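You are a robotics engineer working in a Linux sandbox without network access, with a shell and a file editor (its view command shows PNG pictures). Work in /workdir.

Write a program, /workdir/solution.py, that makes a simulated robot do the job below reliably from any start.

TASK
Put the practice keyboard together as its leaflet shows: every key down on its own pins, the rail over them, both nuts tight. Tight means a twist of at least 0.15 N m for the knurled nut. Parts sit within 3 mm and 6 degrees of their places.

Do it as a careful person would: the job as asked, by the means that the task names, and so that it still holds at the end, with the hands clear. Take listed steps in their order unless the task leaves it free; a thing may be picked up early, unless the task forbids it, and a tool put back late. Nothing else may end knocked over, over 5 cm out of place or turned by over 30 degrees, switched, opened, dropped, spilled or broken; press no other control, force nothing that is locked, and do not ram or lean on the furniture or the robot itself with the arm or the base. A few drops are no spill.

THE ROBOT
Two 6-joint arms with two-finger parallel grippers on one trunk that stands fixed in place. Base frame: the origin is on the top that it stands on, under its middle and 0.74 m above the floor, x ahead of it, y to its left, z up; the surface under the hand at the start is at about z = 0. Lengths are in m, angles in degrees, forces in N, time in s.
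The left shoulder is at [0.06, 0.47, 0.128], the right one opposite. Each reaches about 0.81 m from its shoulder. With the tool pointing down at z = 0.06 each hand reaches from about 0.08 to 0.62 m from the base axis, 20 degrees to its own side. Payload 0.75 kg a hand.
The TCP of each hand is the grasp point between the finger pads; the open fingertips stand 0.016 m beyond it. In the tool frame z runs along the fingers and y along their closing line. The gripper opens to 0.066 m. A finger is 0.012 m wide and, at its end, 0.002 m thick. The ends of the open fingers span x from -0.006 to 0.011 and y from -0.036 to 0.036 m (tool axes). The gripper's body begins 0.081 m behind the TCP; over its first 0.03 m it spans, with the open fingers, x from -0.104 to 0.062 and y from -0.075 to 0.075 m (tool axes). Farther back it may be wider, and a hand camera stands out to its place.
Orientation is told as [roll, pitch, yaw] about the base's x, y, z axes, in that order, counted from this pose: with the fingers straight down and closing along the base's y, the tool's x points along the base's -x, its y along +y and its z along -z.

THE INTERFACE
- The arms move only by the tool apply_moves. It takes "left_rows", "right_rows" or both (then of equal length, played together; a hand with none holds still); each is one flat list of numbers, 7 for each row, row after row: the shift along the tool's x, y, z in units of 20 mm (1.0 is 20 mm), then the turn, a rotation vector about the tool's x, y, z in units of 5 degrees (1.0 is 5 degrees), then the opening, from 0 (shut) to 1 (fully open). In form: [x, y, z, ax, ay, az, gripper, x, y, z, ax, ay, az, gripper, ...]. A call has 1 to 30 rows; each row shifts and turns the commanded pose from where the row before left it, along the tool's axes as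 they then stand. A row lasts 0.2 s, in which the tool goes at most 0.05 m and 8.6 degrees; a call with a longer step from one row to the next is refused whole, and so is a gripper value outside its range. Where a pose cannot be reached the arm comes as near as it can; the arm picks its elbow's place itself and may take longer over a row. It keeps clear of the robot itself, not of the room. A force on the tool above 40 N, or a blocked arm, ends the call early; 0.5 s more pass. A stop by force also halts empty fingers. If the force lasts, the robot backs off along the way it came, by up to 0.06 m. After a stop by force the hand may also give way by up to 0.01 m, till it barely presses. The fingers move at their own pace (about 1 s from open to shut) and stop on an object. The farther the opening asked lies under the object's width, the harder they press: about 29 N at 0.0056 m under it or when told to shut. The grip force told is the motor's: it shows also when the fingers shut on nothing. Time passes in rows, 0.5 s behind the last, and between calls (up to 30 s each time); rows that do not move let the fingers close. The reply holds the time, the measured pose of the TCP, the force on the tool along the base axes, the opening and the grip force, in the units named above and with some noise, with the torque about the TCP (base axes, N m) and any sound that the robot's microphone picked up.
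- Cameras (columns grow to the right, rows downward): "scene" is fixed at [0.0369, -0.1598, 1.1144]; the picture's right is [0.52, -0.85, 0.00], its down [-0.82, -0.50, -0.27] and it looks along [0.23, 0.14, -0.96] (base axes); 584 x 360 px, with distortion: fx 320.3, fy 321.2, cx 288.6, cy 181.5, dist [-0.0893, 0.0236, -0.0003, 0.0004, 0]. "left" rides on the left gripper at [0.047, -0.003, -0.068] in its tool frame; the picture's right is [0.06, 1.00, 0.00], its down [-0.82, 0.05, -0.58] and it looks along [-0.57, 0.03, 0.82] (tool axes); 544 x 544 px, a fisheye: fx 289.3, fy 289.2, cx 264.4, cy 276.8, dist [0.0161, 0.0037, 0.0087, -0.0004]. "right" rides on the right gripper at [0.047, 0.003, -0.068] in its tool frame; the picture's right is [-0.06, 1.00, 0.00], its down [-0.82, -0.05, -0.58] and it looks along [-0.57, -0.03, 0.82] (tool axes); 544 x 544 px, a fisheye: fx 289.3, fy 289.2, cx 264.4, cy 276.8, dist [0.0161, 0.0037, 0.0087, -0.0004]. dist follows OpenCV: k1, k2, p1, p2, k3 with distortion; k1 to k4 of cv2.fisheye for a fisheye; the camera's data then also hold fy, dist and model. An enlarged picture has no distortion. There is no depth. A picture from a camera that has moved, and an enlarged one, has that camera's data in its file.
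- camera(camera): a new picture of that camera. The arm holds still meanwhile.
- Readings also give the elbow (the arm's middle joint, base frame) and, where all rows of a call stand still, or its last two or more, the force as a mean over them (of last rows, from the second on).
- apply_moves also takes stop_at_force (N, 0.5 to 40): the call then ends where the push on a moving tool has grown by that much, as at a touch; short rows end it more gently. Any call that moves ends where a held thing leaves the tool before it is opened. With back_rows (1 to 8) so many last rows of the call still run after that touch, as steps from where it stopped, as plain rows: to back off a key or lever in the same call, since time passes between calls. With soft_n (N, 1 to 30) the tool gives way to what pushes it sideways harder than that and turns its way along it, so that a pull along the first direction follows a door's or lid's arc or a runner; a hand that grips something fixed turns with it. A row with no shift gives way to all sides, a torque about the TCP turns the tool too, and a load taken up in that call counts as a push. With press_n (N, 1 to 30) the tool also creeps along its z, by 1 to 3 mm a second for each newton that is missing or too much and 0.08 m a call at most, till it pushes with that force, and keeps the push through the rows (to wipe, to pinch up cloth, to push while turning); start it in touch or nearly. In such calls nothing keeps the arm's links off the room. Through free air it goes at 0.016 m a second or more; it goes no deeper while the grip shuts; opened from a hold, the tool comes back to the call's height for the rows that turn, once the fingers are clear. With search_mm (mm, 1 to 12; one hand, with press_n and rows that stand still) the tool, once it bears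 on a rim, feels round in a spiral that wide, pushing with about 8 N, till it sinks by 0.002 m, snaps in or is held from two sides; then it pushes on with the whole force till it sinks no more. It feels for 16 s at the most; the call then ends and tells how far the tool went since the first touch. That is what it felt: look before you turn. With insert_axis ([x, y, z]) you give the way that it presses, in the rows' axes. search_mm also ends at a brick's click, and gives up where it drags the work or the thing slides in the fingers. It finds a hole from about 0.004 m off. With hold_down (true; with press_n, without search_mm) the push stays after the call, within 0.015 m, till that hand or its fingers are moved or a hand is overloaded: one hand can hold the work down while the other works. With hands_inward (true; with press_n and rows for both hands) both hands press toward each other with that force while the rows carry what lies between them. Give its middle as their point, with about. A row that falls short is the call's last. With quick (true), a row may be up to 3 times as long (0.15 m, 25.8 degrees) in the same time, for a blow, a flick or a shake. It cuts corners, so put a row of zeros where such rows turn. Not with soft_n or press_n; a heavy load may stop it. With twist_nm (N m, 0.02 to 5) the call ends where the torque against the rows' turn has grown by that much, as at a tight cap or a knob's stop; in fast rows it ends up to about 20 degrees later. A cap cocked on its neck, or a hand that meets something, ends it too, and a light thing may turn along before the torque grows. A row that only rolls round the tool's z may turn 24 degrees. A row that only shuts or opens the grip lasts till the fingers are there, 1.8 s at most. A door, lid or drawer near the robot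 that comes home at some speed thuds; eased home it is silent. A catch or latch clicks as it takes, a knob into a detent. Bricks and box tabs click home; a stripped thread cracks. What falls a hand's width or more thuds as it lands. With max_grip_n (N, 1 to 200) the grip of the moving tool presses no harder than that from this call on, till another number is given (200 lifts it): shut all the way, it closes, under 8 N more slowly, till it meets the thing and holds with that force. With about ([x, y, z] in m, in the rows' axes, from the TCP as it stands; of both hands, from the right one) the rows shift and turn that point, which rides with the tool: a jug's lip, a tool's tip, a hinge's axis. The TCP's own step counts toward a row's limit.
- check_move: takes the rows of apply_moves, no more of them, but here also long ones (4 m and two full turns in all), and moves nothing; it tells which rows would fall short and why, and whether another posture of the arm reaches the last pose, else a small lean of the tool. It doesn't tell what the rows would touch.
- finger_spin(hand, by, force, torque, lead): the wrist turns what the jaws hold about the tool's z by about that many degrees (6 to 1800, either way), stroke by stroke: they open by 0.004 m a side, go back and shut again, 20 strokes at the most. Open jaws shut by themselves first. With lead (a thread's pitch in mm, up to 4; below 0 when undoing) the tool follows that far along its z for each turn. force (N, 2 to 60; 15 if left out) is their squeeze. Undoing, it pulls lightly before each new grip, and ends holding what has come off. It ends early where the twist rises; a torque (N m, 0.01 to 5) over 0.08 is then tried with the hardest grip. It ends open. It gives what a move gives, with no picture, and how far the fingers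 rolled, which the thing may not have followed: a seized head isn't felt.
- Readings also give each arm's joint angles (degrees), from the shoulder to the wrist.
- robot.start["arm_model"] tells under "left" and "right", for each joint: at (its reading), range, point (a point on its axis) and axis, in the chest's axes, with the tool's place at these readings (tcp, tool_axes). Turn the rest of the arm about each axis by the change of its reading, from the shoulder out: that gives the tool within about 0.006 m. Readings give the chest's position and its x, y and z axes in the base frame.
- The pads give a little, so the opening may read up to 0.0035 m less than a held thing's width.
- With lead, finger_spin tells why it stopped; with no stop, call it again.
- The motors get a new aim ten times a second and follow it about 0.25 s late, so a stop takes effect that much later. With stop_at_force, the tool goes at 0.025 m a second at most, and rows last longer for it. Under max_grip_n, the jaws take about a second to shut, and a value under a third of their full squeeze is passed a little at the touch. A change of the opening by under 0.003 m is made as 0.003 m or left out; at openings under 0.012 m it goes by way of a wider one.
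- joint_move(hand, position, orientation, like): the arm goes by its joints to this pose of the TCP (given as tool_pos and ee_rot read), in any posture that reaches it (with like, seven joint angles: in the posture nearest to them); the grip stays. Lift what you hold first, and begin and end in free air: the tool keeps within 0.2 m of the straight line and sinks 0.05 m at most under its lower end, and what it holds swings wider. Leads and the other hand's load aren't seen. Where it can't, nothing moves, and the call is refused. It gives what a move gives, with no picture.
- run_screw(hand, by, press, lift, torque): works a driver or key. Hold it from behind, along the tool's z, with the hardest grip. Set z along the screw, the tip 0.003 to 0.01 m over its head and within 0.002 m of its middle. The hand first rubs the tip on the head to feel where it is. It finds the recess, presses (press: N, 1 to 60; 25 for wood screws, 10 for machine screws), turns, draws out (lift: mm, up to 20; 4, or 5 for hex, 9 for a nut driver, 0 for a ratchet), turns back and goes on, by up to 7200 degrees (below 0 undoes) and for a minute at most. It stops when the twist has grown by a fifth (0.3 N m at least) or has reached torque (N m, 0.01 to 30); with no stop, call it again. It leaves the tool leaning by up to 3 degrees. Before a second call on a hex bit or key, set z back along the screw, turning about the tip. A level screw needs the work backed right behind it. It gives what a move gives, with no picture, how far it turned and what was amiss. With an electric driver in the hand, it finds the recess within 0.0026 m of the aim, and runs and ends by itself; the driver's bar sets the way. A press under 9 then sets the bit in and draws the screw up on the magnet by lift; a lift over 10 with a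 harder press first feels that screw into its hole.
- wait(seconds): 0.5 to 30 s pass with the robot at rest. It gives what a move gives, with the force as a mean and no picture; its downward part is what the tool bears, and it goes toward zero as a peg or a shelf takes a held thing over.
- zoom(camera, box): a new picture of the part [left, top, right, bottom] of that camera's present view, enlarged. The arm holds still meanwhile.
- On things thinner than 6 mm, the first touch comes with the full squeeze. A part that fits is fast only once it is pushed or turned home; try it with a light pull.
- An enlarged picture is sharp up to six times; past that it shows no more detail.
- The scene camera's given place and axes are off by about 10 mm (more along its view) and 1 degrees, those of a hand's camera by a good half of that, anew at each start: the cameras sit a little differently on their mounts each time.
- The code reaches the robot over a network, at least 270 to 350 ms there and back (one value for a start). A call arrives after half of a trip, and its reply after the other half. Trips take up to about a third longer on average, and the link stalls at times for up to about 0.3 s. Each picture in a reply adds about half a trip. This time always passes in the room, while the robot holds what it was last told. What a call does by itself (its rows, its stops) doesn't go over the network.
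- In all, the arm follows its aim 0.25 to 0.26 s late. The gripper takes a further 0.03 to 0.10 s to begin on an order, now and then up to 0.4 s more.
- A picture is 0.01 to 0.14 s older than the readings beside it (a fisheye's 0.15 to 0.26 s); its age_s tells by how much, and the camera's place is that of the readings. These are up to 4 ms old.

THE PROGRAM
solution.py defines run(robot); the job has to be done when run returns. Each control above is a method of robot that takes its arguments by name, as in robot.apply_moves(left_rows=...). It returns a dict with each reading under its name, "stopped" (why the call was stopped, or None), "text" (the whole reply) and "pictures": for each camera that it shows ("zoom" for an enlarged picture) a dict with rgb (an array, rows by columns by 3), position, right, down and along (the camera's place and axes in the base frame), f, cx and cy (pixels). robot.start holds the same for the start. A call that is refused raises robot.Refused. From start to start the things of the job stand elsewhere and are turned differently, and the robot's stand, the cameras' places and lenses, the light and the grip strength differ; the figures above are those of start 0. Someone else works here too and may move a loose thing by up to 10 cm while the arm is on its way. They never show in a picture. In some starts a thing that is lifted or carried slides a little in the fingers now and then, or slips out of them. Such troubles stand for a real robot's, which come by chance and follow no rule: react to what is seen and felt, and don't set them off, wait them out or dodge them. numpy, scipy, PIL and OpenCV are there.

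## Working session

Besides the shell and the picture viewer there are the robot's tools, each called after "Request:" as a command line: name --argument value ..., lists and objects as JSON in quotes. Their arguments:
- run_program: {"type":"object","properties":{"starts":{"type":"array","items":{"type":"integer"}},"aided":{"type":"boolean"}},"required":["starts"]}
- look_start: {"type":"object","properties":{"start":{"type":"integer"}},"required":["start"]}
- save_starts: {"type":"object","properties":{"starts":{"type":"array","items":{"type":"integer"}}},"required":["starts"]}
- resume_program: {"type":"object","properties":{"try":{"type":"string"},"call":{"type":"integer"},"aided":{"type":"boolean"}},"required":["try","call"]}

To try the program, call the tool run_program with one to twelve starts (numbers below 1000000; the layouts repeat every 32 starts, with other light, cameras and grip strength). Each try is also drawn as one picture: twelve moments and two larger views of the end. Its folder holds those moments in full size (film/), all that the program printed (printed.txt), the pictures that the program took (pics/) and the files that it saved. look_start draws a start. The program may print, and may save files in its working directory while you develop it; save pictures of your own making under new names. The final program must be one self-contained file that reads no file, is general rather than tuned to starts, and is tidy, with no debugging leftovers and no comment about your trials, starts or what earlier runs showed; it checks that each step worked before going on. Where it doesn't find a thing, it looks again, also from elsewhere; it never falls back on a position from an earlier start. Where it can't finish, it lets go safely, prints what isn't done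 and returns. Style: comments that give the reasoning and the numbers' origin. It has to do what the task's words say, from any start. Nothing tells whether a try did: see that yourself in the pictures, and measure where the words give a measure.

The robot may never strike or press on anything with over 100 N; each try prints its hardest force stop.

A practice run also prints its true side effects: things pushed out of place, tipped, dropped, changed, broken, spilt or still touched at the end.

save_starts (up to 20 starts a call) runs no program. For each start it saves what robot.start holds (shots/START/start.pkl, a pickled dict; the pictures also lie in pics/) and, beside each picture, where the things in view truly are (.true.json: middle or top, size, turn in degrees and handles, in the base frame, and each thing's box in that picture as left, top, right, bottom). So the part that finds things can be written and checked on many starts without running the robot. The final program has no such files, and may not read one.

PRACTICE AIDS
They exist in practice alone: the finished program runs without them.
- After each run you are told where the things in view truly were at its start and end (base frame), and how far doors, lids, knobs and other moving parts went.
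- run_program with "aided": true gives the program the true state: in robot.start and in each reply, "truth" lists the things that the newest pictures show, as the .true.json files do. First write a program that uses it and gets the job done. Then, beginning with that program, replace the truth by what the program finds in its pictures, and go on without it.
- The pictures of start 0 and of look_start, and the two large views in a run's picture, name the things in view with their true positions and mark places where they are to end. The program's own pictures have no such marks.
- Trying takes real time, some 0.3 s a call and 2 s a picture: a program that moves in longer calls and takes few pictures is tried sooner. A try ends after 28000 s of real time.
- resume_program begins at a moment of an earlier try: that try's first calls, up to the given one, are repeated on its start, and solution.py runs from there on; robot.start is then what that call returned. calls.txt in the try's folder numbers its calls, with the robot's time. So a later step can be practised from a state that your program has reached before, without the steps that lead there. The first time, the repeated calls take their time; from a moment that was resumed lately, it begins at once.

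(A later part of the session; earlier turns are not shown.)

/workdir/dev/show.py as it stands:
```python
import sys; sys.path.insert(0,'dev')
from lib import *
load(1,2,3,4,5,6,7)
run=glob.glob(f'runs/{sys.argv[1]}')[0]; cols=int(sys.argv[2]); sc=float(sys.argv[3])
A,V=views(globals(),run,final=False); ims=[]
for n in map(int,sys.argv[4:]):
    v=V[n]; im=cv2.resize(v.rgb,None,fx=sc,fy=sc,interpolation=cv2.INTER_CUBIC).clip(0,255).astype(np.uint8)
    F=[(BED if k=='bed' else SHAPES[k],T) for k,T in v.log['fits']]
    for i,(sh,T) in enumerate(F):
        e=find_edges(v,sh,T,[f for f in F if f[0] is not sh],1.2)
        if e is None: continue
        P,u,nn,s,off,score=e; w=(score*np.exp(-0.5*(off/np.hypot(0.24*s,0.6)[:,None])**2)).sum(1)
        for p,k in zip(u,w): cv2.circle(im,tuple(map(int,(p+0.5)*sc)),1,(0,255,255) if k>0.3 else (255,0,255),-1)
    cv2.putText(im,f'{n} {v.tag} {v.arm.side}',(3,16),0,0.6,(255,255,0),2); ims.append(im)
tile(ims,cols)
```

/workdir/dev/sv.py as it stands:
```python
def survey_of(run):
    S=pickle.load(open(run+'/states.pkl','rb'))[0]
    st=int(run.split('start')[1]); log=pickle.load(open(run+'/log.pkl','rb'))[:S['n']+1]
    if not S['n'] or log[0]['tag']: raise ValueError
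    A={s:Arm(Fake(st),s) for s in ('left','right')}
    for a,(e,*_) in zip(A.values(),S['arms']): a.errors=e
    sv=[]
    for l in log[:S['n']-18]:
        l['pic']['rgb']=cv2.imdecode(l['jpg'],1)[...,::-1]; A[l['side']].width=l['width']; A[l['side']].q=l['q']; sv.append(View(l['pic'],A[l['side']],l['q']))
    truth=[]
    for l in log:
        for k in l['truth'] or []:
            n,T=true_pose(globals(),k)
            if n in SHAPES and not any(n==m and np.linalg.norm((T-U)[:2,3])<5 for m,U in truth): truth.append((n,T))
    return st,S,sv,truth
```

Request:
run_program --starts '[300,301,302,303,304,305,306,307,308,309,310,311]' --aided true

```text
start 300: the program ran to its end; ended at 1924 s after 895 calls; force stops 0; side effects: none; picture: runs/035_start300/film.png
truly, at the start (base frame, m): key bed middle [0.32, -0.12, 0.038], turned -83.0 degrees; red dot key middle [0.328, -0.391, 0.009], turned -94.0 degrees; sharp key middle [0.327, 0.089, 0.014], turned -90.0 degrees; orange dot key middle [0.328, 0.285, 0.009], turned -87.0 degrees; sharp key middle [0.345, -0.342, 0.014], turned -90.0 degrees; yellow dot key middle [0.322, 0.186, 0.009], turned -83.0 degrees; green dot key middle [0.262, -0.539, 0.009], turned -79.0 degrees; sharp key middle [0.352, -0.603, 0.014], turned -95.0 degrees; teal dot key middle [0.321, 0.053, 0.009], turned -91.0 degrees; sharp key middle [0.345, 0.238, 0.014], turned -90.0 degrees; blue dot key middle [0.25, -0.301, 0.009], turned -87.0 degrees; sharp key middle [0.345, -0.436, 0.014], turned -90.0 degrees; purple dot key middle [0.327, -0.476, 0.009], turned -89.0 degrees; pink dot key middle [0.32, 0.126, 0.009], turned -91.0 degrees; key stop rail middle [0.465, 0.182, 0.006], turned -92.0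 degrees; knurled nut middle [0.435, -0.294, 0.007], turned 43.0 degrees
truly, at the end (base frame, m): key bed middle [0.32, -0.121, 0.038], turned -83.0 degrees; red dot key middle [0.313, -0.039, 0.033], turned -83.0 degrees; sharp key middle [0.352, -0.14, 0.038], turned -82.0 degrees; orange dot key middle [0.316, -0.062, 0.033], turned -83.0 degrees; sharp key middle [0.339, -0.045, 0.038], turned -82.0 degrees; yellow dot key middle [0.319, -0.085, 0.033], turned -82.0 degrees; green dot key middle [0.322, -0.109, 0.033], turned -83.0 degrees; sharp key middle [0.343, -0.073, 0.038], turned -82.0 degrees; teal dot key middle [0.325, -0.132, 0.033], turned -82.0 degrees; sharp key middle [0.355, -0.167, 0.038], turned -82.0 degrees; blue dot key middle [0.329, -0.155, 0.033], turned -83.0 degrees; sharp key middle [0.348, -0.113, 0.038], turned -82.0 degrees; purple dot key middle [0.332, -0.179, 0.033], turned -82.0 degrees; pink dot key middle [0.333, -0.202, 0.033], turned -83.0 degrees; key stop rail middle [0.352, -0.116, 0.055], turned -83.0 degrees; knurled nut middle [0.337, -0.01, 0.068], turned 161.0 degrees
yellow: it is not where it was @ 60
The keyboard is together and both nuts are tight. @ 199
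cpu 152

start 301: the program ran to its end; ended at 1790 s after 845 calls; force stops 0; side effects: none; picture: runs/035_start301/film.png
truly, at the start (base frame, m): key bed middle [0.321, -0.022, 0.038], turned -88.0 degrees; red dot key middle [0.314, -0.285, 0.009], turned -86.0 degrees; sharp key middle [0.345, 0.192, 0.014], turned -90.0 degrees; orange dot key middle [0.428, 0.443, 0.009], turned -103.0 degrees; sharp key middle [0.369, -0.236, 0.014], turned -88.0 degrees; yellow dot key middle [0.268, 0.276, 0.009], turned -90.0 degrees; green dot key middle [0.33, -0.445, 0.009], turned -87.0 degrees; sharp key middle [0.352, -0.492, 0.014], turned 96.0 degrees; teal dot key middle [0.323, 0.141, 0.009], turned -83.0 degrees; sharp key middle [0.305, 0.33, 0.014], turned -103.0 degrees; blue dot key middle [0.341, -0.187, 0.009], turned -97.0 degrees; sharp key middle [0.363, -0.34, 0.014], turned -87.0 degrees; purple dot key middle [0.328, -0.385, 0.009], turned -94.0 degrees; pink dot key middle [0.319, 0.232, 0.009], turned -90.0 degrees; key stop rail middle [0.57, 0.275, 0.006], turned 169.0 degrees; knurled nut middle [0.586, -0.326, 0.007], turned 144.0 degrees
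truly, at the end (base frame, m): key bed middle [0.321, -0.022, 0.038], turned -88.0 degrees; red dot key middle [0.32, 0.059, 0.033], turned -88.0 degrees; sharp key middle [0.347, 0.023, 0.038], turned -88.0 degrees; orange dot key middle [0.321, 0.036, 0.033], turned -88.0 degrees; sharp key middle [0.348, -0.017, 0.038], turned -87.0 degrees; yellow dot key middle [0.322, 0.013, 0.033], turned -88.0 degrees; green dot key middle [0.324, -0.01, 0.033], turned -88.0 degrees; sharp key middle [0.351, -0.072, 0.038], turned -88.0 degrees; teal dot key middle [0.324, -0.034, 0.033], turned -88.0 degrees; sharp key middle [0.347, 0.051, 0.038], turned -88.0 degrees; blue dot key middle [0.325, -0.058, 0.033], turned -88.0 degrees; sharp key middle [0.35, -0.045, 0.038], turned -87.0 degrees; purple dot key middle [0.326, -0.081, 0.033], turned -88.0 degrees; pink dot key middle [0.326, -0.104, 0.033], turned -88.0 degrees; key stop rail middle [0.351, -0.022, 0.055], turned 92.0 degrees; knurled nut middle [0.355, -0.129, 0.068], turned -6.0 degrees
The keyboard is together and both nuts are tight. @ 202
cpu 144

start 302: the program ran to its end; ended at 1784 s after 823 calls; force stops 0; side effects: none; picture: runs/035_start302/film.png
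truly, at the start (base frame, m): key bed middle [0.329, -0.026, 0.038], turned -92.0 degrees; red dot key middle [0.293, -0.297, 0.009], turned -90.0 degrees; sharp key middle [0.333, 0.186, 0.014], turned -85.0 degrees; orange dot key middle [0.285, 0.423, 0.009], turned 69.0 degrees; sharp key middle [0.303, -0.258, 0.014], turned -86.0 degrees; yellow dot key middle [0.299, 0.287, 0.009], turned -81.0 degrees; green dot key middle [0.358, -0.449, 0.009], turned -93.0 degrees; sharp key middle [0.333, -0.497, 0.014], turned 88.0 degrees; teal dot key middle [0.3, 0.134, 0.009], turned -85.0 degrees; sharp key middle [0.345, 0.338, 0.014], turned -90.0 degrees; blue dot key middle [0.3, -0.204, 0.009], turned -88.0 degrees; sharp key middle [0.345, -0.336, 0.014], turned -90.0 degrees; purple dot key middle [0.338, -0.377, 0.009], turned -94.0 degrees; pink dot key middle [0.319, 0.232, 0.009], turned -90.0 degrees; key stop rail middle [0.456, 0.279, 0.006], turned -90.0 degrees; knurled nut middle [0.446, -0.299, 0.007], turned -1.0 degrees
truly, at the end (base frame, m): key bed middle [0.329, -0.026, 0.038], turned -92.0 degrees; red dot key middle [0.334, 0.055, 0.033], turned -92.0 degrees; sharp key middle [0.358, 0.017, 0.038], turned -92.0 degrees; orange dot key middle [0.334, 0.032, 0.033], turned -93.0 degrees; sharp key middle [0.356, -0.051, 0.038], turned -92.0 degrees; yellow dot key middle [0.333, 0.009, 0.033], turned -92.0 degrees; green dot key middle [0.333, -0.015, 0.033], turned -92.0 degrees; sharp key middle [0.356, -0.078, 0.038], turned -92.0 degrees; teal dot key middle [0.331, -0.038, 0.033], turned -92.0 degrees; sharp key middle [0.359, 0.045, 0.038], turned -92.0 degrees; blue dot key middle [0.331, -0.062, 0.033], turned -92.0 degrees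; sharp key middle [0.357, -0.024, 0.038], turned -92.0 degrees; purple dot key middle [0.331, -0.085, 0.033], turned -92.0 degrees; pink dot key middle [0.33, -0.109, 0.033], turned -92.0 degrees; key stop rail middle [0.36, -0.028, 0.055], turned 88.0 degrees; knurled nut middle [0.356, -0.136, 0.068], turned -167.0 degrees
red: it is not where it was @ 42
The keyboard is together and both nuts are tight. @ 188
cpu 126

start 303: the program ran to its end; ended at 2026 s after 905 calls; force stops 0; side effects: none; picture: runs/035_start303/film.png
truly, at the start (base frame, m): key bed middle [0.252, -0.223, 0.038], turned 81.0 degrees; red dot key middle [0.305, -0.481, 0.009], turned -88.0 degrees; sharp key middle [0.275, 0.103, 0.014], turned -88.0 degrees; orange dot key middle [0.263, 0.163, 0.009], turned -92.0 degrees; sharp key middle [0.334, -0.435, 0.014], turned 97.0 degrees; yellow dot key middle [0.529, 0.167, 0.009], turned 160.0 degrees; green dot key middle [0.244, -0.666, 0.009], turned 81.0 degrees; sharp key middle [0.585, -0.534, 0.014], turned -25.0 degrees; teal dot key middle [0.283, -0.057, 0.009], turned -89.0 degrees; sharp key middle [0.227, 0.22, 0.014], turned -102.0 degrees; blue dot key middle [0.32, -0.393, 0.009], turned -90.0 degrees; sharp key middle [0.305, -0.53, 0.014], turned -84.0 degrees; purple dot key middle [0.305, -0.577, 0.009], turned -89.0 degrees; pink dot key middle [0.288, 0.008, 0.009], turned -101.0 degrees; key stop rail middle [0.424, -0.217, 0.006], turned -88.0 degrees; knurled nut middle [0.399, -0.653, 0.007], turned 75.0 degrees
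truly, at the end (base frame, m): key bed middle [0.252, -0.223, 0.038], turned 81.0 degrees; red dot key middle [0.236, -0.304, 0.033], turned 81.0 degrees; sharp key middle [0.227, -0.196, 0.038], turned 82.0 degrees; orange dot key middle [0.24, -0.281, 0.033], turned 81.0 degrees; sharp key middle [0.224, -0.222, 0.038], turned 80.0 degrees; yellow dot key middle [0.244, -0.258, 0.033], turned 81.0 degrees; green dot key middle [0.246, -0.234, 0.033], turned 81.0 degrees; sharp key middle [0.217, -0.264, 0.038], turned 81.0 degrees; teal dot key middle [0.251, -0.212, 0.033], turned 81.0 degrees; sharp key middle [0.232, -0.169, 0.038], turned 81.0 degrees; blue dot key middle [0.254, -0.188, 0.033], turned 81.0 degrees; sharp key middle [0.212, -0.291, 0.038], turned 81.0 degrees; purple dot key middle [0.258, -0.165, 0.033], turned 81.0 degrees; pink dot key middle [0.262, -0.142, 0.033], turned 81.0 degrees; key stop rail middle [0.223, -0.218, 0.055], turned -99.0 degrees; knurled nut middle [0.163, -0.344, 0.012], turned -49.0 degrees
blue: it is not where it was @ 81
sharp: stopped in row 5 (left hand): the held thing left the tool; the commanded pose is now the measured one @ 140
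nut: it does not show in its place @ 172
nut: stopped in row 10 (right hand): the held thing left the tool; the commanded pose is now the measured one @ 185
nut: it does not show in its place @ 202
nut: no hand gets to it @ 205
nut: it does not show in its place @ 226
nut: no hand gets to it @ 229
nut: no hand gets to it @ 229
Stopped: too many tries. Not done: nut, nut @ 229
cpu 195

start 304: the program ran to its end; ended at 1753 s after 824 calls; force stops 0; side effects: none; picture: runs/035_start304/film.png
truly, at the start (base frame, m): key bed middle [0.366, -0.223, 0.038], turned -89.0 degrees; red dot key middle [0.303, -0.5, 0.009], turned -90.0 degrees; sharp key middle [0.326, -0.015, 0.014], turned 89.0 degrees; orange dot key middle [0.271, 0.246, 0.009], turned -75.0 degrees; sharp key middle [0.345, -0.442, 0.014], turned -90.0 degrees; yellow dot key middle [0.288, 0.078, 0.009], turned -90.0 degrees; green dot key middle [0.228, -0.657, 0.009], turned -86.0 degrees; sharp key middle [0.514, -0.497, 0.014], turned -91.0 degrees; teal dot key middle [0.332, -0.057, 0.009], turned -92.0 degrees; sharp key middle [0.349, 0.164, 0.014], turned -90.0 degrees; blue dot key middle [0.273, -0.398, 0.009], turned -96.0 degrees; sharp key middle [0.352, -0.54, 0.014], turned -89.0 degrees; purple dot key middle [0.24, -0.587, 0.009], turned -93.0 degrees; pink dot key middle [0.313, 0.028, 0.009], turned -94.0 degrees; key stop rail middle [0.571, 0.118, 0.006], turned 122.0 degrees; knurled nut middle [0.484, -0.645, 0.007], turned 119.0 degrees
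truly, at the end (base frame, m): key bed middle [0.366, -0.223, 0.038], turned -89.0 degrees; red dot key middle [0.368, -0.141, 0.033], turned -90.0 degrees; sharp key middle [0.394, -0.246, 0.038], turned -89.0 degrees; orange dot key middle [0.37, -0.165, 0.033], turned -89.0 degrees; sharp key middle [0.394, -0.219, 0.038], turned -89.0 degrees; yellow dot key middle [0.369, -0.187, 0.033], turned -89.0 degrees; green dot key middle [0.369, -0.211, 0.033], turned -89.0 degrees; sharp key middle [0.395, -0.178, 0.038], turned -89.0 degrees; teal dot key middle [0.37, -0.234, 0.033], turned -89.0 degrees; sharp key middle [0.396, -0.273, 0.038], turned -89.0 degrees; blue dot key middle [0.37, -0.259, 0.033], turned -89.0 degrees; sharp key middle [0.395, -0.15, 0.038], turned -89.0 degrees; purple dot key middle [0.37, -0.282, 0.033], turned -89.0 degrees; pink dot key middle [0.37, -0.305, 0.033], turned -89.0 degrees; key stop rail middle [0.397, -0.224, 0.055], turned 91.0 degrees; knurled nut middle [0.399, -0.331, 0.068], turned -79.0 degrees
yellow: stopped in row 5 (right hand): the held thing left the tool; the commanded pose is now the measured on @ 57
sharp: stopped in row 6 (right hand): the held thing left the tool; the commanded pose is now the measured one @ 136
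The keyboard is together and both nuts are tight. @ 190
cpu 148

start 305: the program ran to its end; ended at 1836 s after 848 calls; force stops 0; side effects: none; picture: runs/035_start305/film.png
truly, at the start (base frame, m): key bed middle [0.302, -0.015, 0.038], turned -94.0 degrees; red dot key middle [0.271, -0.29, 0.009], turned -83.0 degrees; sharp key middle [0.462, 0.09, 0.014], turned -177.0 degrees; orange dot key middle [0.316, 0.372, 0.009], turned -90.0 degrees; sharp key middle [0.281, -0.231, 0.014], turned -89.0 degrees; yellow dot key middle [0.323, 0.291, 0.009], turned -83.0 degrees; green dot key middle [0.296, -0.446, 0.009], turned 100.0 degrees; sharp key middle [0.566, -0.398, 0.014], turned 178.0 degrees; teal dot key middle [0.216, 0.15, 0.009], turned -92.0 degrees; sharp key middle [0.272, 0.442, 0.014], turned 72.0 degrees; blue dot key middle [0.28, -0.18, 0.009], turned -94.0 degrees; sharp key middle [0.345, -0.336, 0.014], turned -90.0 degrees; purple dot key middle [0.307, -0.375, 0.009], turned -90.0 degrees; pink dot key middle [0.203, 0.205, 0.009], turned -95.0 degrees; key stop rail middle [0.468, 0.315, 0.006], turned -95.0 degrees; knurled nut middle [0.418, -0.191, 0.007], turned -92.0 degrees
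truly, at the end (base frame, m): key bed middle [0.302, -0.014, 0.038], turned -94.0 degrees; red dot key middle [0.31, 0.068, 0.033], turned -94.0 degrees; sharp key middle [0.328, -0.067, 0.038], turned -94.0 degrees; orange dot key middle [0.309, 0.044, 0.033], turned -94.0 degrees; sharp key middle [0.331, -0.013, 0.038], turned -93.0 degrees; yellow dot key middle [0.307, 0.021, 0.033], turned -93.0 degrees; green dot key middle [0.307, -0.003, 0.033], turned -94.0 degrees; sharp key middle [0.33, -0.04, 0.038], turned -94.0 degrees; teal dot key middle [0.304, -0.026, 0.033], turned -94.0 degrees; sharp key middle [0.335, 0.057, 0.038], turned -93.0 degrees; blue dot key middle [0.303, -0.049, 0.033], turned -94.0 degrees; sharp key middle [0.334, 0.028, 0.038], turned -94.0 degrees; purple dot key middle [0.303, -0.074, 0.033], turned -94.0 degrees; pink dot key middle [0.3, -0.097, 0.033], turned -94.0 degrees; key stop rail middle [0.333, -0.015, 0.055], turned -94.0 degrees; knurled nut middle [0.34, 0.091, 0.068], turned -34.0 degrees
sharp: it is not where it was @ 129
The keyboard is together and both nuts are tight. @ 186
cpu 128

start 306: the program ran to its end; ended at 1804 s after 863 calls; force stops 0; side effects: none; picture: runs/035_start306/film.png
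truly, at the start (base frame, m): key bed middle [0.286, -0.122, 0.038], turned -89.0 degrees; red dot key middle [0.311, -0.393, 0.009], turned -90.0 degrees; sharp key middle [0.272, 0.083, 0.014], turned -86.0 degrees; orange dot key middle [0.214, 0.336, 0.009], turned -73.0 degrees; sharp key middle [0.269, -0.337, 0.014], turned -96.0 degrees; yellow dot key middle [0.326, 0.222, 0.009], turned -97.0 degrees; green dot key middle [0.289, -0.535, 0.009], turned -89.0 degrees; sharp key middle [0.254, -0.587, 0.014], turned -77.0 degrees; teal dot key middle [0.299, 0.039, 0.009], turned -88.0 degrees; sharp key middle [0.603, 0.176, 0.014], turned 34.0 degrees; blue dot key middle [0.311, -0.288, 0.009], turned -90.0 degrees; sharp key middle [0.277, -0.465, 0.014], turned -62.0 degrees; purple dot key middle [0.522, -0.518, 0.009], turned 35.0 degrees; pink dot key middle [0.293, 0.148, 0.009], turned -79.0 degrees; key stop rail middle [0.477, 0.171, 0.006], turned -91.0 degrees; knurled nut middle [0.571, -0.387, 0.007], turned 102.0 degrees
truly, at the end (base frame, m): key bed middle [0.285, -0.124, 0.038], turned -90.0 degrees; red dot key middle [0.287, -0.042, 0.033], turned -89.0 degrees; sharp key middle [0.314, -0.147, 0.038], turned -90.0 degrees; orange dot key middle [0.288, -0.065, 0.033], turned -89.0 degrees; sharp key middle [0.314, -0.051, 0.038], turned -90.0 degrees; yellow dot key middle [0.288, -0.089, 0.033], turned -89.0 degrees; green dot key middle [0.288, -0.112, 0.033], turned -90.0 degrees; sharp key middle [0.312, -0.078, 0.038], turned -89.0 degrees; teal dot key middle [0.288, -0.135, 0.033], turned -89.0 degrees; sharp key middle [0.314, -0.174, 0.038], turned -90.0 degrees; blue dot key middle [0.288, -0.159, 0.033], turned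 -89.0 degrees; sharp key middle [0.314, -0.12, 0.038], turned -89.0 degrees; purple dot key middle [0.288, -0.183, 0.033], turned -90.0 degrees; pink dot key middle [0.289, -0.206, 0.033], turned -89.0 degrees; key stop rail middle [0.316, -0.123, 0.055], turned 90.0 degrees; knurled nut middle [0.316, -0.231, 0.068], turned -128.0 degrees
The keyboard is together and both nuts are tight. @ 191
cpu 116

start 307: the program ran to its end; ended at 1919 s after 889 calls; force stops 0; side effects: none; picture: runs/035_start307/film.png
truly, at the start (base frame, m): key bed middle [0.241, -0.123, 0.038], turned -82.0 degrees; red dot key middle [0.253, -0.395, 0.009], turned -92.0 degrees; sharp key middle [0.272, 0.092, 0.014], turned -89.0 degrees; orange dot key middle [0.185, 0.325, 0.009], turned -101.0 degrees; sharp key middle [0.267, -0.353, 0.014], turned -87.0 degrees; yellow dot key middle [0.205, 0.182, 0.009], turned -87.0 degrees; green dot key middle [0.265, -0.544, 0.009], turned -84.0 degrees; sharp key middle [0.281, -0.596, 0.014], turned 87.0 degrees; teal dot key middle [0.241, 0.05, 0.009], turned -93.0 degrees; sharp key middle [0.146, 0.248, 0.014], turned 74.0 degrees; blue dot key middle [0.259, -0.294, 0.009], turned -91.0 degrees; sharp key middle [0.37, -0.434, 0.014], turned 92.0 degrees; purple dot key middle [0.299, -0.482, 0.009], turned -94.0 degrees; pink dot key middle [0.291, 0.131, 0.009], turned -92.0 degrees; key stop rail middle [0.433, 0.191, 0.006], turned -91.0 degrees; knurled nut middle [0.404, -0.531, 0.007], turned 84.0 degrees
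truly, at the end (base frame, m): key bed middle [0.251, -0.212, 0.038], turned -89.0 degrees; red dot key middle [0.253, -0.129, 0.033], turned -88.0 degrees; sharp key middle [0.28, -0.234, 0.038], turned -88.0 degrees; orange dot key middle [0.253, -0.153, 0.033], turned -89.0 degrees; sharp key middle [0.278, -0.138, 0.038], turned -88.0 degrees; yellow dot key middle [0.253, -0.176, 0.033], turned -89.0 degrees; green dot key middle [0.255, -0.2, 0.033], turned -89.0 degrees; sharp key middle [0.278, -0.166, 0.038], turned -89.0 degrees; teal dot key middle [0.254, -0.223, 0.033], turned -89.0 degrees; sharp key middle [0.282, -0.261, 0.038], turned -88.0 degrees; blue dot key middle [0.255, -0.246, 0.033], turned -89.0 degrees; sharp key middle [0.28, -0.207, 0.038], turned -89.0 degrees; purple dot key middle [0.256, -0.27, 0.033], turned -88.0 degrees; pink dot key middle [0.257, -0.294, 0.033], turned -88.0 degrees; key stop rail middle [0.223, 0.002, 0.006], turned 30.0 degrees; knurled nut middle [0.404, -0.531, 0.007], turned 84.0 degrees
red: it has turned too far in the fingers @ 40
green: stopped in row 5 (right hand): the held thing left the tool; the commanded pose is now the measured one @ 76
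rail: stopped in row 9 (left hand): the held thing left the tool; the commanded pose is now the measured one @ 164
rail: the bed is not to be made out @ 167
rail: the fingers closed to 0 mm @ 193
rail: the bed is not to be made out @ 196
rail: it is not to be found @ 220
rail: the fingers closed to 0 mm @ 240
rail: the bed is not to be made out @ 243
Stopped: too many tries. Not done: rail, nut, nut @ 243
cpu 211

start 308: the program ran to its end; ended at 1956 s after 902 calls; force stops 0; side effects: none; picture: runs/035_start308/film.png
truly, at the start (base frame, m): key bed middle [0.321, -0.021, 0.038], turned -94.0 degrees; red dot key middle [0.324, -0.261, 0.009], turned -82.0 degrees; sharp key middle [0.298, 0.184, 0.014], turned -91.0 degrees; orange dot key middle [0.331, 0.411, 0.009], turned -96.0 degrees; sharp key middle [0.482, -0.193, 0.014], turned -7.0 degrees; yellow dot key middle [0.314, 0.484, 0.009], turned 89.0 degrees; green dot key middle [0.293, -0.427, 0.009], turned -96.0 degrees; sharp key middle [0.317, -0.497, 0.014], turned -85.0 degrees; teal dot key middle [0.32, 0.143, 0.009], turned -90.0 degrees; sharp key middle [0.348, 0.331, 0.014], turned -80.0 degrees; blue dot key middle [0.334, -0.187, 0.009], turned -88.0 degrees; sharp key middle [0.325, -0.335, 0.014], turned 91.0 degrees; purple dot key middle [0.32, -0.378, 0.009], turned -90.0 degrees; pink dot key middle [0.233, 0.252, 0.009], turned -103.0 degrees; key stop rail middle [0.569, 0.323, 0.006], turned 144.0 degrees; knurled nut middle [0.513, -0.424, 0.007], turned 10.0 degrees
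truly, at the end (base frame, m): key bed middle [0.321, -0.022, 0.038], turned -95.0 degrees; red dot key middle [0.328, 0.033, 0.033], turned -97.0 degrees; sharp key middle [0.352, 0.02, 0.041], turned -96.0 degrees; orange dot key middle [0.333, 0.065, 0.034], turned -92.0 degrees; sharp key middle [0.345, -0.074, 0.038], turned -94.0 degrees; yellow dot key middle [0.326, 0.013, 0.033], turned -94.0 degrees; green dot key middle [0.326, -0.01, 0.033], turned -94.0 degrees; sharp key middle [0.348, -0.048, 0.038], turned -94.0 degrees; teal dot key middle [0.323, -0.033, 0.033], turned -95.0 degrees; sharp key middle [0.357, 0.049, 0.046], turned -95.0 degrees; blue dot key middle [0.321, -0.057, 0.033], turned -95.0 degrees; sharp key middle [0.35, -0.021, 0.038], turned -94.0 degrees; purple dot key middle [0.32, -0.081, 0.033], turned -95.0 degrees; pink dot key middle [0.317, -0.104, 0.033], turned -95.0 degrees; key stop rail middle [0.352, -0.023, 0.055], turned 85.0 degrees; knurled nut middle [0.361, 0.084, 0.068], turned 71.0 degrees
orange: it does not sit right @ 55
orange: the fingers closed to 0 mm @ 60
The keyboard is together and both nuts are tight. @ 204
cpu 204

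start 309: the program ran to its end; ended at 1921 s after 902 calls; force stops 0; side effects: none; picture: runs/035_start309/film.png
truly, at the start (base frame, m): key bed middle [0.327, -0.063, 0.038], turned -90.0 degrees; red dot key middle [0.307, -0.339, 0.009], turned -94.0 degrees; sharp key middle [0.338, 0.145, 0.014], turned -92.0 degrees; orange dot key middle [0.262, 0.397, 0.009], turned -95.0 degrees; sharp key middle [0.325, -0.285, 0.014], turned -96.0 degrees; yellow dot key middle [0.326, 0.244, 0.009], turned -89.0 degrees; green dot key middle [0.31, -0.498, 0.009], turned -94.0 degrees; sharp key middle [0.39, -0.548, 0.014], turned -88.0 degrees; teal dot key middle [0.297, 0.097, 0.009], turned -86.0 degrees; sharp key middle [0.323, 0.283, 0.014], turned -92.0 degrees; blue dot key middle [0.267, -0.237, 0.009], turned -92.0 degrees; sharp key middle [0.379, -0.384, 0.014], turned -91.0 degrees; purple dot key middle [0.303, -0.445, 0.009], turned -89.0 degrees; pink dot key middle [0.299, 0.193, 0.009], turned -86.0 degrees; key stop rail middle [0.488, 0.229, 0.006], turned -90.0 degrees; knurled nut middle [0.452, -0.23, 0.007], turned 66.0 degrees
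truly, at the end (base frame, m): key bed middle [0.326, -0.063, 0.038], turned -90.0 degrees; red dot key middle [0.329, 0.019, 0.033], turned -91.0 degrees; sharp key middle [0.356, 0.01, 0.038], turned -91.0 degrees; orange dot key middle [0.328, -0.004, 0.033], turned -90.0 degrees; sharp key middle [0.355, -0.018, 0.038], turned -90.0 degrees; yellow dot key middle [0.329, -0.028, 0.033], turned -90.0 degrees; green dot key middle [0.329, -0.051, 0.033], turned -90.0 degrees; sharp key middle [0.355, -0.087, 0.038], turned -90.0 degrees; teal dot key middle [0.33, -0.075, 0.033], turned -91.0 degrees; sharp key middle [0.354, -0.113, 0.038], turned -90.0 degrees; blue dot key middle [0.33, -0.098, 0.033], turned -91.0 degrees; sharp key middle [0.355, -0.059, 0.038], turned -91.0 degrees; purple dot key middle [0.33, -0.122, 0.033], turned -90.0 degrees; pink dot key middle [0.33, -0.145, 0.033], turned -90.0 degrees; key stop rail middle [0.356, -0.062, 0.055], turned -90.0 degrees; knurled nut middle [0.357, 0.045, 0.068], turned 128.0 degrees
orange: it has turned too far in the fingers @ 49
teal: it is not where it was @ 77
The keyboard is together and both nuts are tight. @ 203
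cpu 139

start 310: the program ran to its end; ended at 1864 s after 856 calls; force stops 0; side effects: none; picture: runs/035_start310/film.png
truly, at the start (base frame, m): key bed middle [0.327, -0.065, 0.038], turned -84.0 degrees; red dot key middle [0.35, -0.341, 0.009], turned -93.0 degrees; sharp key middle [0.345, 0.142, 0.014], turned -90.0 degrees; orange dot key middle [0.328, 0.38, 0.009], turned -88.0 degrees; sharp key middle [0.306, -0.301, 0.014], turned -91.0 degrees; yellow dot key middle [0.255, 0.245, 0.009], turned -85.0 degrees; green dot key middle [0.327, -0.482, 0.009], turned -94.0 degrees; sharp key middle [0.331, -0.523, 0.014], turned -89.0 degrees; teal dot key middle [0.321, 0.102, 0.009], turned -86.0 degrees; sharp key middle [0.316, 0.309, 0.014], turned -96.0 degrees; blue dot key middle [0.299, -0.25, 0.009], turned -91.0 degrees; sharp key middle [0.376, -0.392, 0.014], turned -93.0 degrees; purple dot key middle [0.274, -0.434, 0.009], turned -89.0 degrees; pink dot key middle [0.328, 0.191, 0.009], turned -88.0 degrees; key stop rail middle [0.47, 0.234, 0.006], turned -92.0 degrees; knurled nut middle [0.592, -0.465, 0.007], turned 68.0 degrees
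truly, at the end (base frame, m): key bed middle [0.324, -0.066, 0.038], turned -84.0 degrees; red dot key middle [0.318, 0.016, 0.033], turned -84.0 degrees; sharp key middle [0.344, 0.01, 0.038], turned -84.0 degrees; orange dot key middle [0.321, -0.007, 0.033], turned -84.0 degrees; sharp key middle [0.347, -0.018, 0.038], turned -84.0 degrees; yellow dot key middle [0.322, -0.03, 0.033], turned -84.0 degrees; green dot key middle [0.326, -0.054, 0.033], turned -84.0 degrees; sharp key middle [0.354, -0.086, 0.038], turned -84.0 degrees; teal dot key middle [0.327, -0.077, 0.033], turned -84.0 degrees; sharp key middle [0.358, -0.113, 0.038], turned -84.0 degrees; blue dot key middle [0.33, -0.101, 0.033], turned -84.0 degrees; sharp key middle [0.351, -0.059, 0.038], turned -84.0 degrees; purple dot key middle [0.332, -0.124, 0.033], turned -84.0 degrees; pink dot key middle [0.334, -0.148, 0.033], turned -85.0 degrees; key stop rail middle [0.354, -0.063, 0.055], turned 96.0 degrees; knurled nut middle [0.344, 0.045, 0.068], turned 115.0 degrees
teal: it is not where it was @ 70
The keyboard is together and both nuts are tight. @ 191
cpu 135

start 311: the program ran to its end; ended at 1791 s after 837 calls; force stops 0; side effects: none; picture: runs/035_start311/film.png
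truly, at the start (base frame, m): key bed middle [0.298, -0.128, 0.038], turned -99.0 degrees; red dot key middle [0.398, -0.389, 0.009], turned 85.0 degrees; sharp key middle [0.466, 0.008, 0.014], turned -1.0 degrees; orange dot key middle [0.101, 0.268, 0.009], turned -115.0 degrees; sharp key middle [0.371, -0.345, 0.014], turned -90.0 degrees; yellow dot key middle [0.25, 0.179, 0.009], turned -92.0 degrees; green dot key middle [0.352, -0.539, 0.009], turned -89.0 degrees; sharp key middle [0.33, -0.589, 0.014], turned -91.0 degrees; teal dot key middle [0.279, 0.074, 0.009], turned -85.0 degrees; sharp key middle [0.336, 0.287, 0.014], turned -115.0 degrees; blue dot key middle [0.298, -0.306, 0.009], turned -92.0 degrees; sharp key middle [0.332, -0.433, 0.014], turned -87.0 degrees; purple dot key middle [0.321, -0.486, 0.009], turned -95.0 degrees; pink dot key middle [0.344, 0.128, 0.009], turned -87.0 degrees; key stop rail middle [0.565, 0.233, 0.006], turned -98.0 degrees; knurled nut middle [0.471, -0.123, 0.007], turned -169.0 degrees
truly, at the end (base frame, m): key bed middle [0.296, -0.13, 0.038], turned -100.0 degrees; red dot key middle [0.313, -0.05, 0.033], turned -100.0 degrees; sharp key middle [0.315, -0.184, 0.038], turned -100.0 degrees; orange dot key middle [0.31, -0.073, 0.033], turned -99.0 degrees; sharp key middle [0.336, -0.063, 0.038], turned -100.0 degrees; yellow dot key middle [0.305, -0.096, 0.033], turned -100.0 degrees; green dot key middle [0.301, -0.119, 0.033], turned -100.0 degrees; sharp key middle [0.331, -0.091, 0.038], turned -99.0 degrees; teal dot key middle [0.297, -0.142, 0.033], turned -100.0 degrees; sharp key middle [0.32, -0.158, 0.038], turned -99.0 degrees; blue dot key middle [0.292, -0.165, 0.033], turned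 -100.0 degrees; sharp key middle [0.325, -0.132, 0.038], turned -100.0 degrees; purple dot key middle [0.289, -0.188, 0.033], turned -100.0 degrees; pink dot key middle [0.286, -0.212, 0.033], turned -100.0 degrees; key stop rail middle [0.326, -0.136, 0.055], turned -100.0 degrees; knurled nut middle [0.308, -0.242, 0.068], turned 130.0 degrees
The keyboard is together and both nuts are tight. @ 198
cpu 125
```

```bash
cd /workdir; awk '/^red/{f=1} f' runs/035_start308/log.txt | head -110 | cut -c1-180
```

```text
red left -18/90/0/0 goal t 253.1
   anchor left [-0.01  0.3  -0.41  0.04  0.11 -0.12]
  sight 36 0.60 [-1.27  0.42  1.15  0.08 -0.01 -1.38] 0.82
  sight 37 0.57 [-0.44 -0.03  0.07 -0.09 -0.01 -0.01] 0.78
  down 0.3 -0.1 0.8
  width 12.3 13
  held 38 0.74 3 [-0.04  1.24  0.71  0.39  0.01  0.26]
   track [0. 0.] [1.   0.93] [1.   0.93]
  held 39 unmoved
  bed 39 ['0.64'] [-0.15 -0.02  0.11 -0.05  0.    0.05]
  reach True [-59.8   30.43  81.27   5.54  67.94 -52.58] [ 0.79  0.05 -0.17  0.01  0.39  0.26]
   track [0. 0.] [1.   0.91] [1.   0.91]
  held 40 unmoved
  bed 40 ['0.48'] [-0.79  0.09  0.09 -0.03  0.02 -0.03]
  settled [ 0.39 -0.4  27.47] ([0.324, -0.261, 0.009], 0, -82.0)
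   track [0. 0.] [0.97 0.95] [0.97 0.95]
  held 41 unmoved
  bed 41 ['0.47'] [ 0.57 -0.    0.42 -0.02  0.07 -0.03]
  off [-0.56 -0.34 10.62  0.06 -0.19  0.31] [0.7, -1.1, 2.8] ([0.324, -0.261, 0.009], 0, -82.0)
  bed 42 ['0.56'] [ 0.42 -0.05 -0.35  0.03  0.18 -0.03]
  SEATED 42 0.69 [-0.11 -0.3   2.89 -1.9  -0.01  0.07] ([0.324, -0.261, 0.009], 0, -82.0)
  PROD 1.0 [-0.09 -0.04 -0.99] [3.2, -8.9, -1.3]
  bed 43 ['0.60'] [-0.06  0.01 -0.06  0.07  0.05  0.14]
  SEATED 43 0.67 [-0.07  0.57  1.56 -1.3  -0.01 -0.07] ([0.324, -0.261, 0.009], 0, -82.0)
  PROD -1.0 [ 1.44 -0.43 -0.57] [-2.2, 5.8, -0.6]
  bed 44 ['0.53'] [-0.6  -0.13  0.18  0.08  0.06 -0.  ]
  SEATED 44 0.59 [-1.07  0.04 -0.12 -0.11 -0.1   0.64] ([0.324, -0.261, 0.009], 0, -82.0)
orange right -18/90/-20/0 goal t 182.8
   anchor right [-0.14  0.16 -0.44 -0.2   0.17 -0.02]
  sight 45 0.90 [-1.78  0.33 -0.8  -0.12  0.   -1.42] 0.70
  sight 46 0.91 [-0.1   0.59  0.01  0.05 -0.07  0.02] 0.70
  down 0.6 -0.3 0.5
  width 12.3 13
  held 47 0.71 3 [-0.32 -0.15 -0.21 -0.33 -0.04  0.21]
   track [0. 0.] [0.99 0.89] [0.99 0.89]
  held 48 unmoved
  bed 48 ['0.40', '0.41'] [ 0.71  0.97  0.01 -0.12 -0.28 -0.2 ]
  reach True [ 69.98  44.53  57.76 -20.09  73.96  76.62] [-0.62 -0.25 -0.56  0.03 -0.33  0.21]
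   track [0. 0.] [1.  0.9] [1.  0.9]
  held 49 unmoved
  bed 49 ['0.35', '0.34'] [ 0.2  -0.1  -0.49 -0.09 -0.26  0.14]
  settled [ 0.2   0.26 26.42] ([0.331, 0.065, 0.033], 0, -92.0)
   track [0. 0.] [0.98 0.67] [0.98 0.67]
  held 50 unmoved
  bed 50 ['0.40', '0.40'] [ 0.33  0.23 -0.54 -0.06 -0.22  0.09]
  off [-0.48  0.39 14.44 -0.    0.15 -0.29] [-0.2, 1.0, 1.8] ([0.331, 0.065, 0.033], 0, -92.0)
  bed 51 ['0.46'] [ 0.15  0.05 -0.46  0.21  0.11  0.23]
  SEATED 51 0.88 [-0.9   1.18  2.16 -1.85 -0.03 -0.84] ([0.331, 0.065, 0.033], 0, -92.0)
  PROD -1.0 [-0.16 -0.32 -3.59] [2.8, 11.3, -0.4]
  bed 52 ['0.42', '0.36'] [-0.63 -0.02 -0.3   0.09  0.21 -0.1 ]
  SEATED 52 0.87 [-0.99  1.08  2.15 -1.79 -0.09  0.25] ([0.332, 0.065, 0.033], 0, -92.0)
  PROD -1.0 [ 1.19 -0.16 -2.18] [1.9, 13.2, -1.4]
  bed 53 ['0.44', '0.41'] [ 0.27  0.08 -0.38  0.2   0.06 -0.02]
  SEATED 53 0.91 [-1.02  0.97  2.45 -1.83 -0.35  0.35] ([0.332, 0.065, 0.033], 0, -91.0)
  PROD -1.0 [ 2.85 -0.38 -1.86] [2.7, 13.0, -0.1]
  bed 54 ['0.40', '0.41'] [-0.24  0.03 -0.33  0.18  0.04 -0.03]
  SEATED 54 0.87 [-0.58  0.97  2.49 -1.94 -0.8   0.91] ([0.332, 0.065, 0.033], 0, -91.0)
orange: it does not sit right
   anchor left [ 0.25 -0.55 -0.36 -0.02  0.18  0.27]
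   anchor left [ 0.04  0.22 -0.52 -0.09  0.27 -0.03]
  bed 55 ['0.48'] [-0.46 -1.38  0.18 -0.09 -0.11 -0.35]
  review orange 0.42 [ 1.5  -1.7   0.01 -0.37  0.99  1.82]
  review teal 0.25 [-3.43  2.71 -1.37  0.03  0.14  2.83]
  review sharp 0.65 [ 0.53  0.04  0.26 -0.27 -1.3  -0.02]
  found teal [224.86 144.69   0.49] -89 0 tilt 1 err 2
  found orange [338.72  44.05  36.46] 104 90 tilt 100 err 29
FREE orange right 90 30/90/0/12 14.0 True
   anchor left [ 0.04  0.27  0.35 -0.08 -0.22 -0.02]
   anchor right [ 0.03 -0.47 -0.48  0.14  0.16  0.03]
  sight 58 0.61 [-4.46 -4.3   0.45  0.27  5.48  1.27] 0.70
  sight 59 0.75 [-4.32 -2.74  1.21 -0.29  2.02 -1.05] 0.70
  down 0.9 0.7 0.4
  width 0.0 16
orange: the fingers closed to 0 mm
   anchor left [ 0.29 -0.37  0.39  0.1   0.14  0.4 ]
  bed 60 ['0.56'] [-0.62  0.16 -0.36  0.12 -0.13 -0.04]
  review teal 0.67 [ 0.19 -0.22 -0.06 -0.22  1.25 -0.16]
  found orange [337.34  32.61  26.62] -87 0 tilt 9 err 31
orange left -18/90/-20/0 goal t 593.0
  sight 63 0.52 [-0.08 -0.36  1.34 -0.56  2.06  0.02] 0.70
  sight 64 0.50 [-0.51  0.59 -1.01  0.51  1.8   0.12] 0.70
  down 0.4 -0.8 0.7
  width 11.9 13
  held 65 0.41 7 [ 0.27  1.15  1.78  1.09  0.01 -0.28]
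   track [0. 0.] [0.99 0.9 ] [0.99 0.9 ]
  held 66 unmoved
  bed 66 ['0.45'] [ 0.75  0.02  0.19 -0.14  0.02  0.25]
  reach True [-68.9   28.97  86.31  25.76  56.94 -71.97] [ 0.8   0.16  0.27 -0.09  1.09 -0.27]
   track [0. 0.] [1.   0.88] [1.   0.88]
  held 67 unmoved
  bed 67 ['0.33', '0.35'] [-0.08 -0.08 -0.04 -0.15  0.02  0.08]
  settled [-0.79  0.22 27.41] ([0.332, 0.065, 0.033], 0, -91.0)
   track [0. 0.] [0.99 0.94] [0.99 0.94]
  held 68 unmoved
  bed 68 ['0.29', '0.32'] [ 0.5   0.22 -0.25 -0.11  0.08  0.01]
  off [-0.75  0.64  9.95  0.01  0.11 -0.06] [1.5, -2.7, 2.6] ([0.332, 0.065, 0.033], 0, -91.0)
  bed 69 ['0.40', '0.41'] [-1.01  0.54 -0.94  0.31 -0.24 -0.42]
  SEATED 69 0.76 [ 1.13 -0.62  3.13 -1.97  0.01  0.47] ([0.332, 0.065, 0.033], 0, -91.0)
  PROD 1.0 [ 0.52 -0.27 -0.26] [1.5, -8.4, -1.2]
  bed 70 ['0.41', '0.40'] [-0.34 -0.23 -0.75  0.25 -0.19  0.03]
  SEATED 70 0.50 [ 2.3  -0.5   0.14 -0.07  0.13 -0.46] ([0.332, 0.065, 0.033], 0, -91.0)
yellow left -18/-90/0/0 goal t 663.2
  sight 71 0.95 [ 0.12 -0.45  1.64 -0.31  0.02 -0.02] 0.94
  sight 72 0.94 [ 0.16 -0.12 -0.02 -0.21  0.02  0.03] 0.95
  down 0.3 -0.3 0.4
  width 12.3 13
  held 73 0.95 1 [-0.02  0.05 -0.33 -0.33 -0.   -0.06]
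   track [0.  0.8] [ 0.79 -0.  ] [ 0.57 -0.  ]
  held 74 0.89 1 [ 0.29 -1.16 -1.61 -3.3   0.   -0.18]
  bed 74 ['0.42', '0.42'] [ 1.77 -0.37 -0.23 -0.03 -0.07  0.35]
```

```bash
cd /workdir; head -24 runs/035_start308/log.txt | cut -c1-160; python3 dev/show.py 035_start308 3 0.95 36 37 42 45 46 51
```

```text
   anchor left [ 0.02  0.35  0.12  0.08 -0.04  0.04]
   anchor right [-0.   -0.18  0.38  0.   -0.2  -0.  ]
   anchor right [-0.03  0.34  0.13 -0.06 -0.07 -0.12]
   anchor left [ 0.08 -0.07  0.06 -0.14 -0.18  0.42]
cal 18 [0.74 0.38 0.44 0.18 0.19 0.1 ] [322.84 -22.07] -93.69857226880409
  found blue [ 342.64 -189.38    0.  ] -88 0 tilt 0 err 3
  found teal [325.23 144.26   0.  ] -89 0 tilt 0 err 1
  found purple [ 328.94 -383.87    0.  ] -89 0 tilt 0 err 3
  found green [ 303.76 -423.69    0.  ] -95 0 tilt 0 err 4
  found orange [ 332.15 -257.72    0.  ] -80 0 tilt 0 err 670
  found yellow [306.03 488.82   0.  ] 90 0 tilt 0 err 2
  found sharp [327.89 327.14   0.  ] -79 0 tilt 0 err 1
  found sharp [ 480.58 -212.7     0.  ] -7 0 tilt 0 err 1
  found sharp [278.7  184.16   0.  ] -91 0 tilt 0 err 0
  found sharp [ 347.34 -335.21    0.  ] 91 0 tilt 0 err 3
  found sharp [ 300.18 -499.14    0.  ] -85 0 tilt 0 err 2
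  found rail [568.04 324.71   0.  ] -126 0 tilt 0 err 2
  found nut [ 515.51 -424.59    0.  ] 0 0 tilt 0 err 3
  found nut [ 618.04 -274.47    0.  ] 0 0 tilt 0 err 183
  found red [335.42 410.78   0.  ] -95 0 tilt 0 err 668
  found pink [238.2  249.66   0.  ] -102 0 tilt 0 err 1
red left -18/90/0/0 goal t 253.1
   anchor left [-0.01  0.3  -0.41  0.04  0.11 -0.12]
  sight 36 0.60 [-1.27  0.42  1.15  0.08 -0.01 -1.38] 0.82
```

View /workdir/pics/m.png

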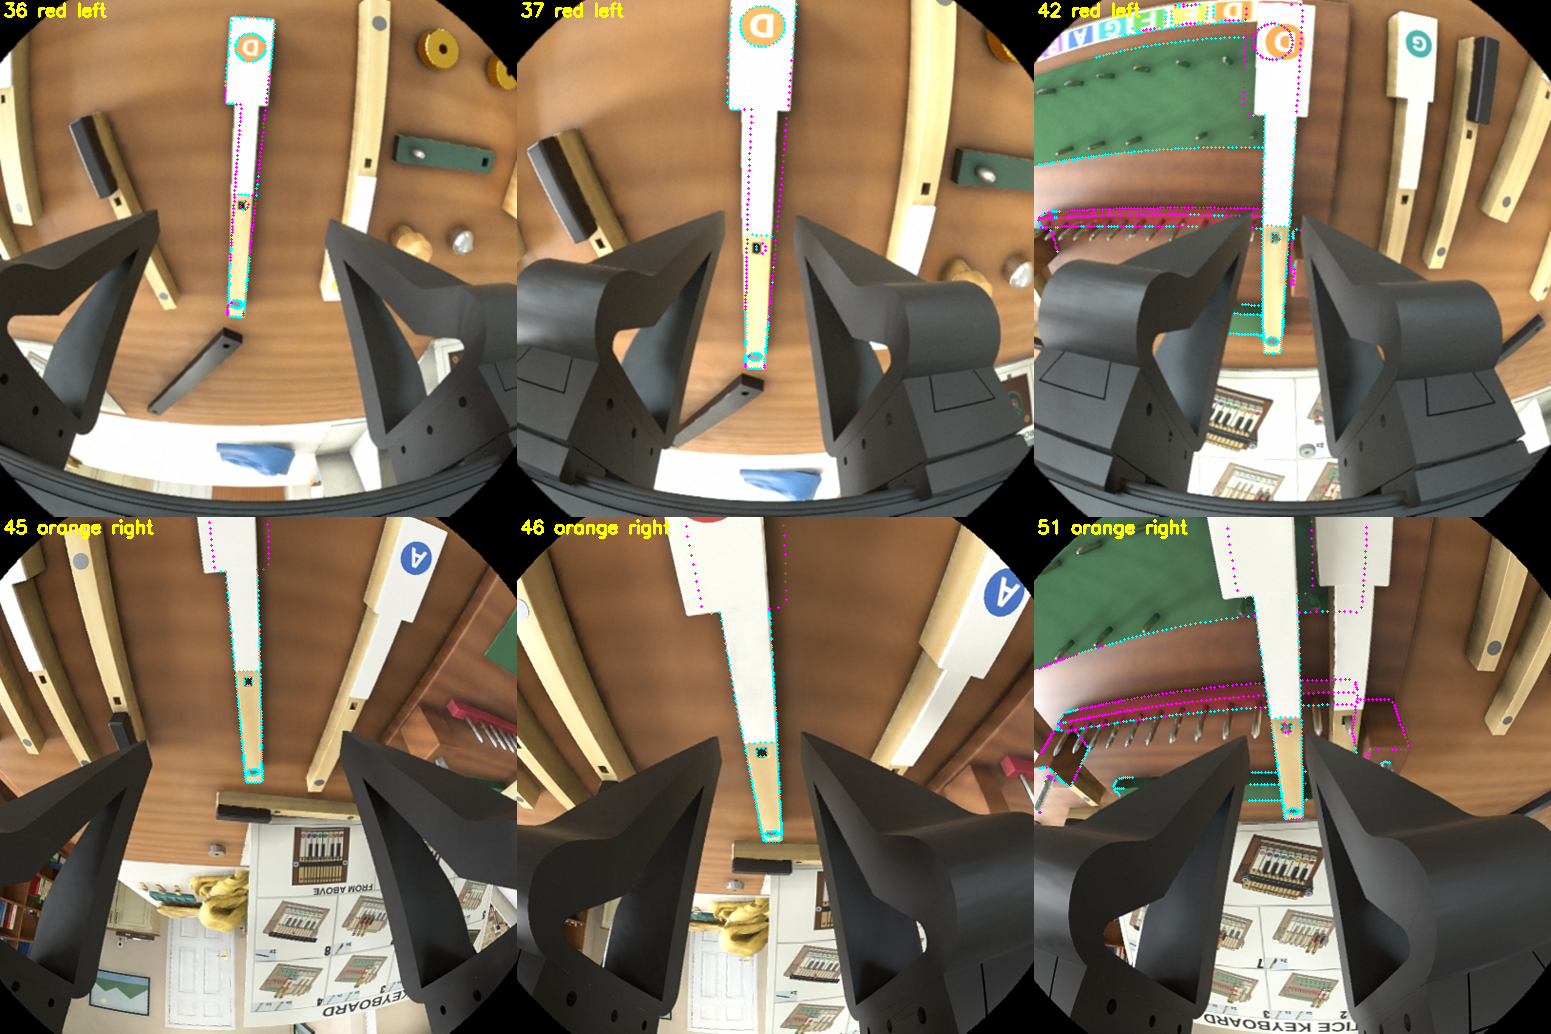

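```bash
cd /workdir; cat dev/o11.py; cat dev/o1.py | head -30
```

```text
import sys; sys.path.insert(0,'dev')
from lib import *
import builtins
load(1,2,3,4,5,6,7,8)
exec(open('dev/sv.py').read())
err=lambda p:''
def print(*a): pass
for run in sys.argv[1:]:
    try: st,S,sv,truth=survey_of(run)
    except Exception as e: continue
    t0=time.time(); job=Job(Fake(st)); job.bed=S['bed']; job.feet=S['feet']; job.search(sv)
    out=[]
    for p in job.parts:
        if p.pose is None: out.append(p.kind+' MISSING'); continue
        d=[gap(T,p.pose) for k,T in truth if k==p.kind]
        if p.kind=='rail': d+=[gap(T@turn('z',180),p.pose) for k,T in truth if k==p.kind]
        if p.kind!='nut' and not any(abs(g[:2]).max()<9 and abs(g[5])<4 for g in d): out.append('%s differs %s'%(p.kind,min(d,key=lambda g:abs(g).sum())))
    builtins.print(run,st%32,len(sv),out,'%.0fs'%(time.time()-t0),flush=True)
import sys; sys.path.insert(0,'dev')
from lib import *
load(1,2,3,4,5,6,7,8)
run=sys.argv[1]
A,V=views(globals(),run)
S=pickle.load(open(run+'/states.pkl','rb'))[0]
n=S['n']; print(n)
sv=[v for v in V[:n-18]]
im=mosaic(sv,14)
tile([im[::-1,::-1]*np.array(COLOUR['table'])],1,scale=1.8)
```

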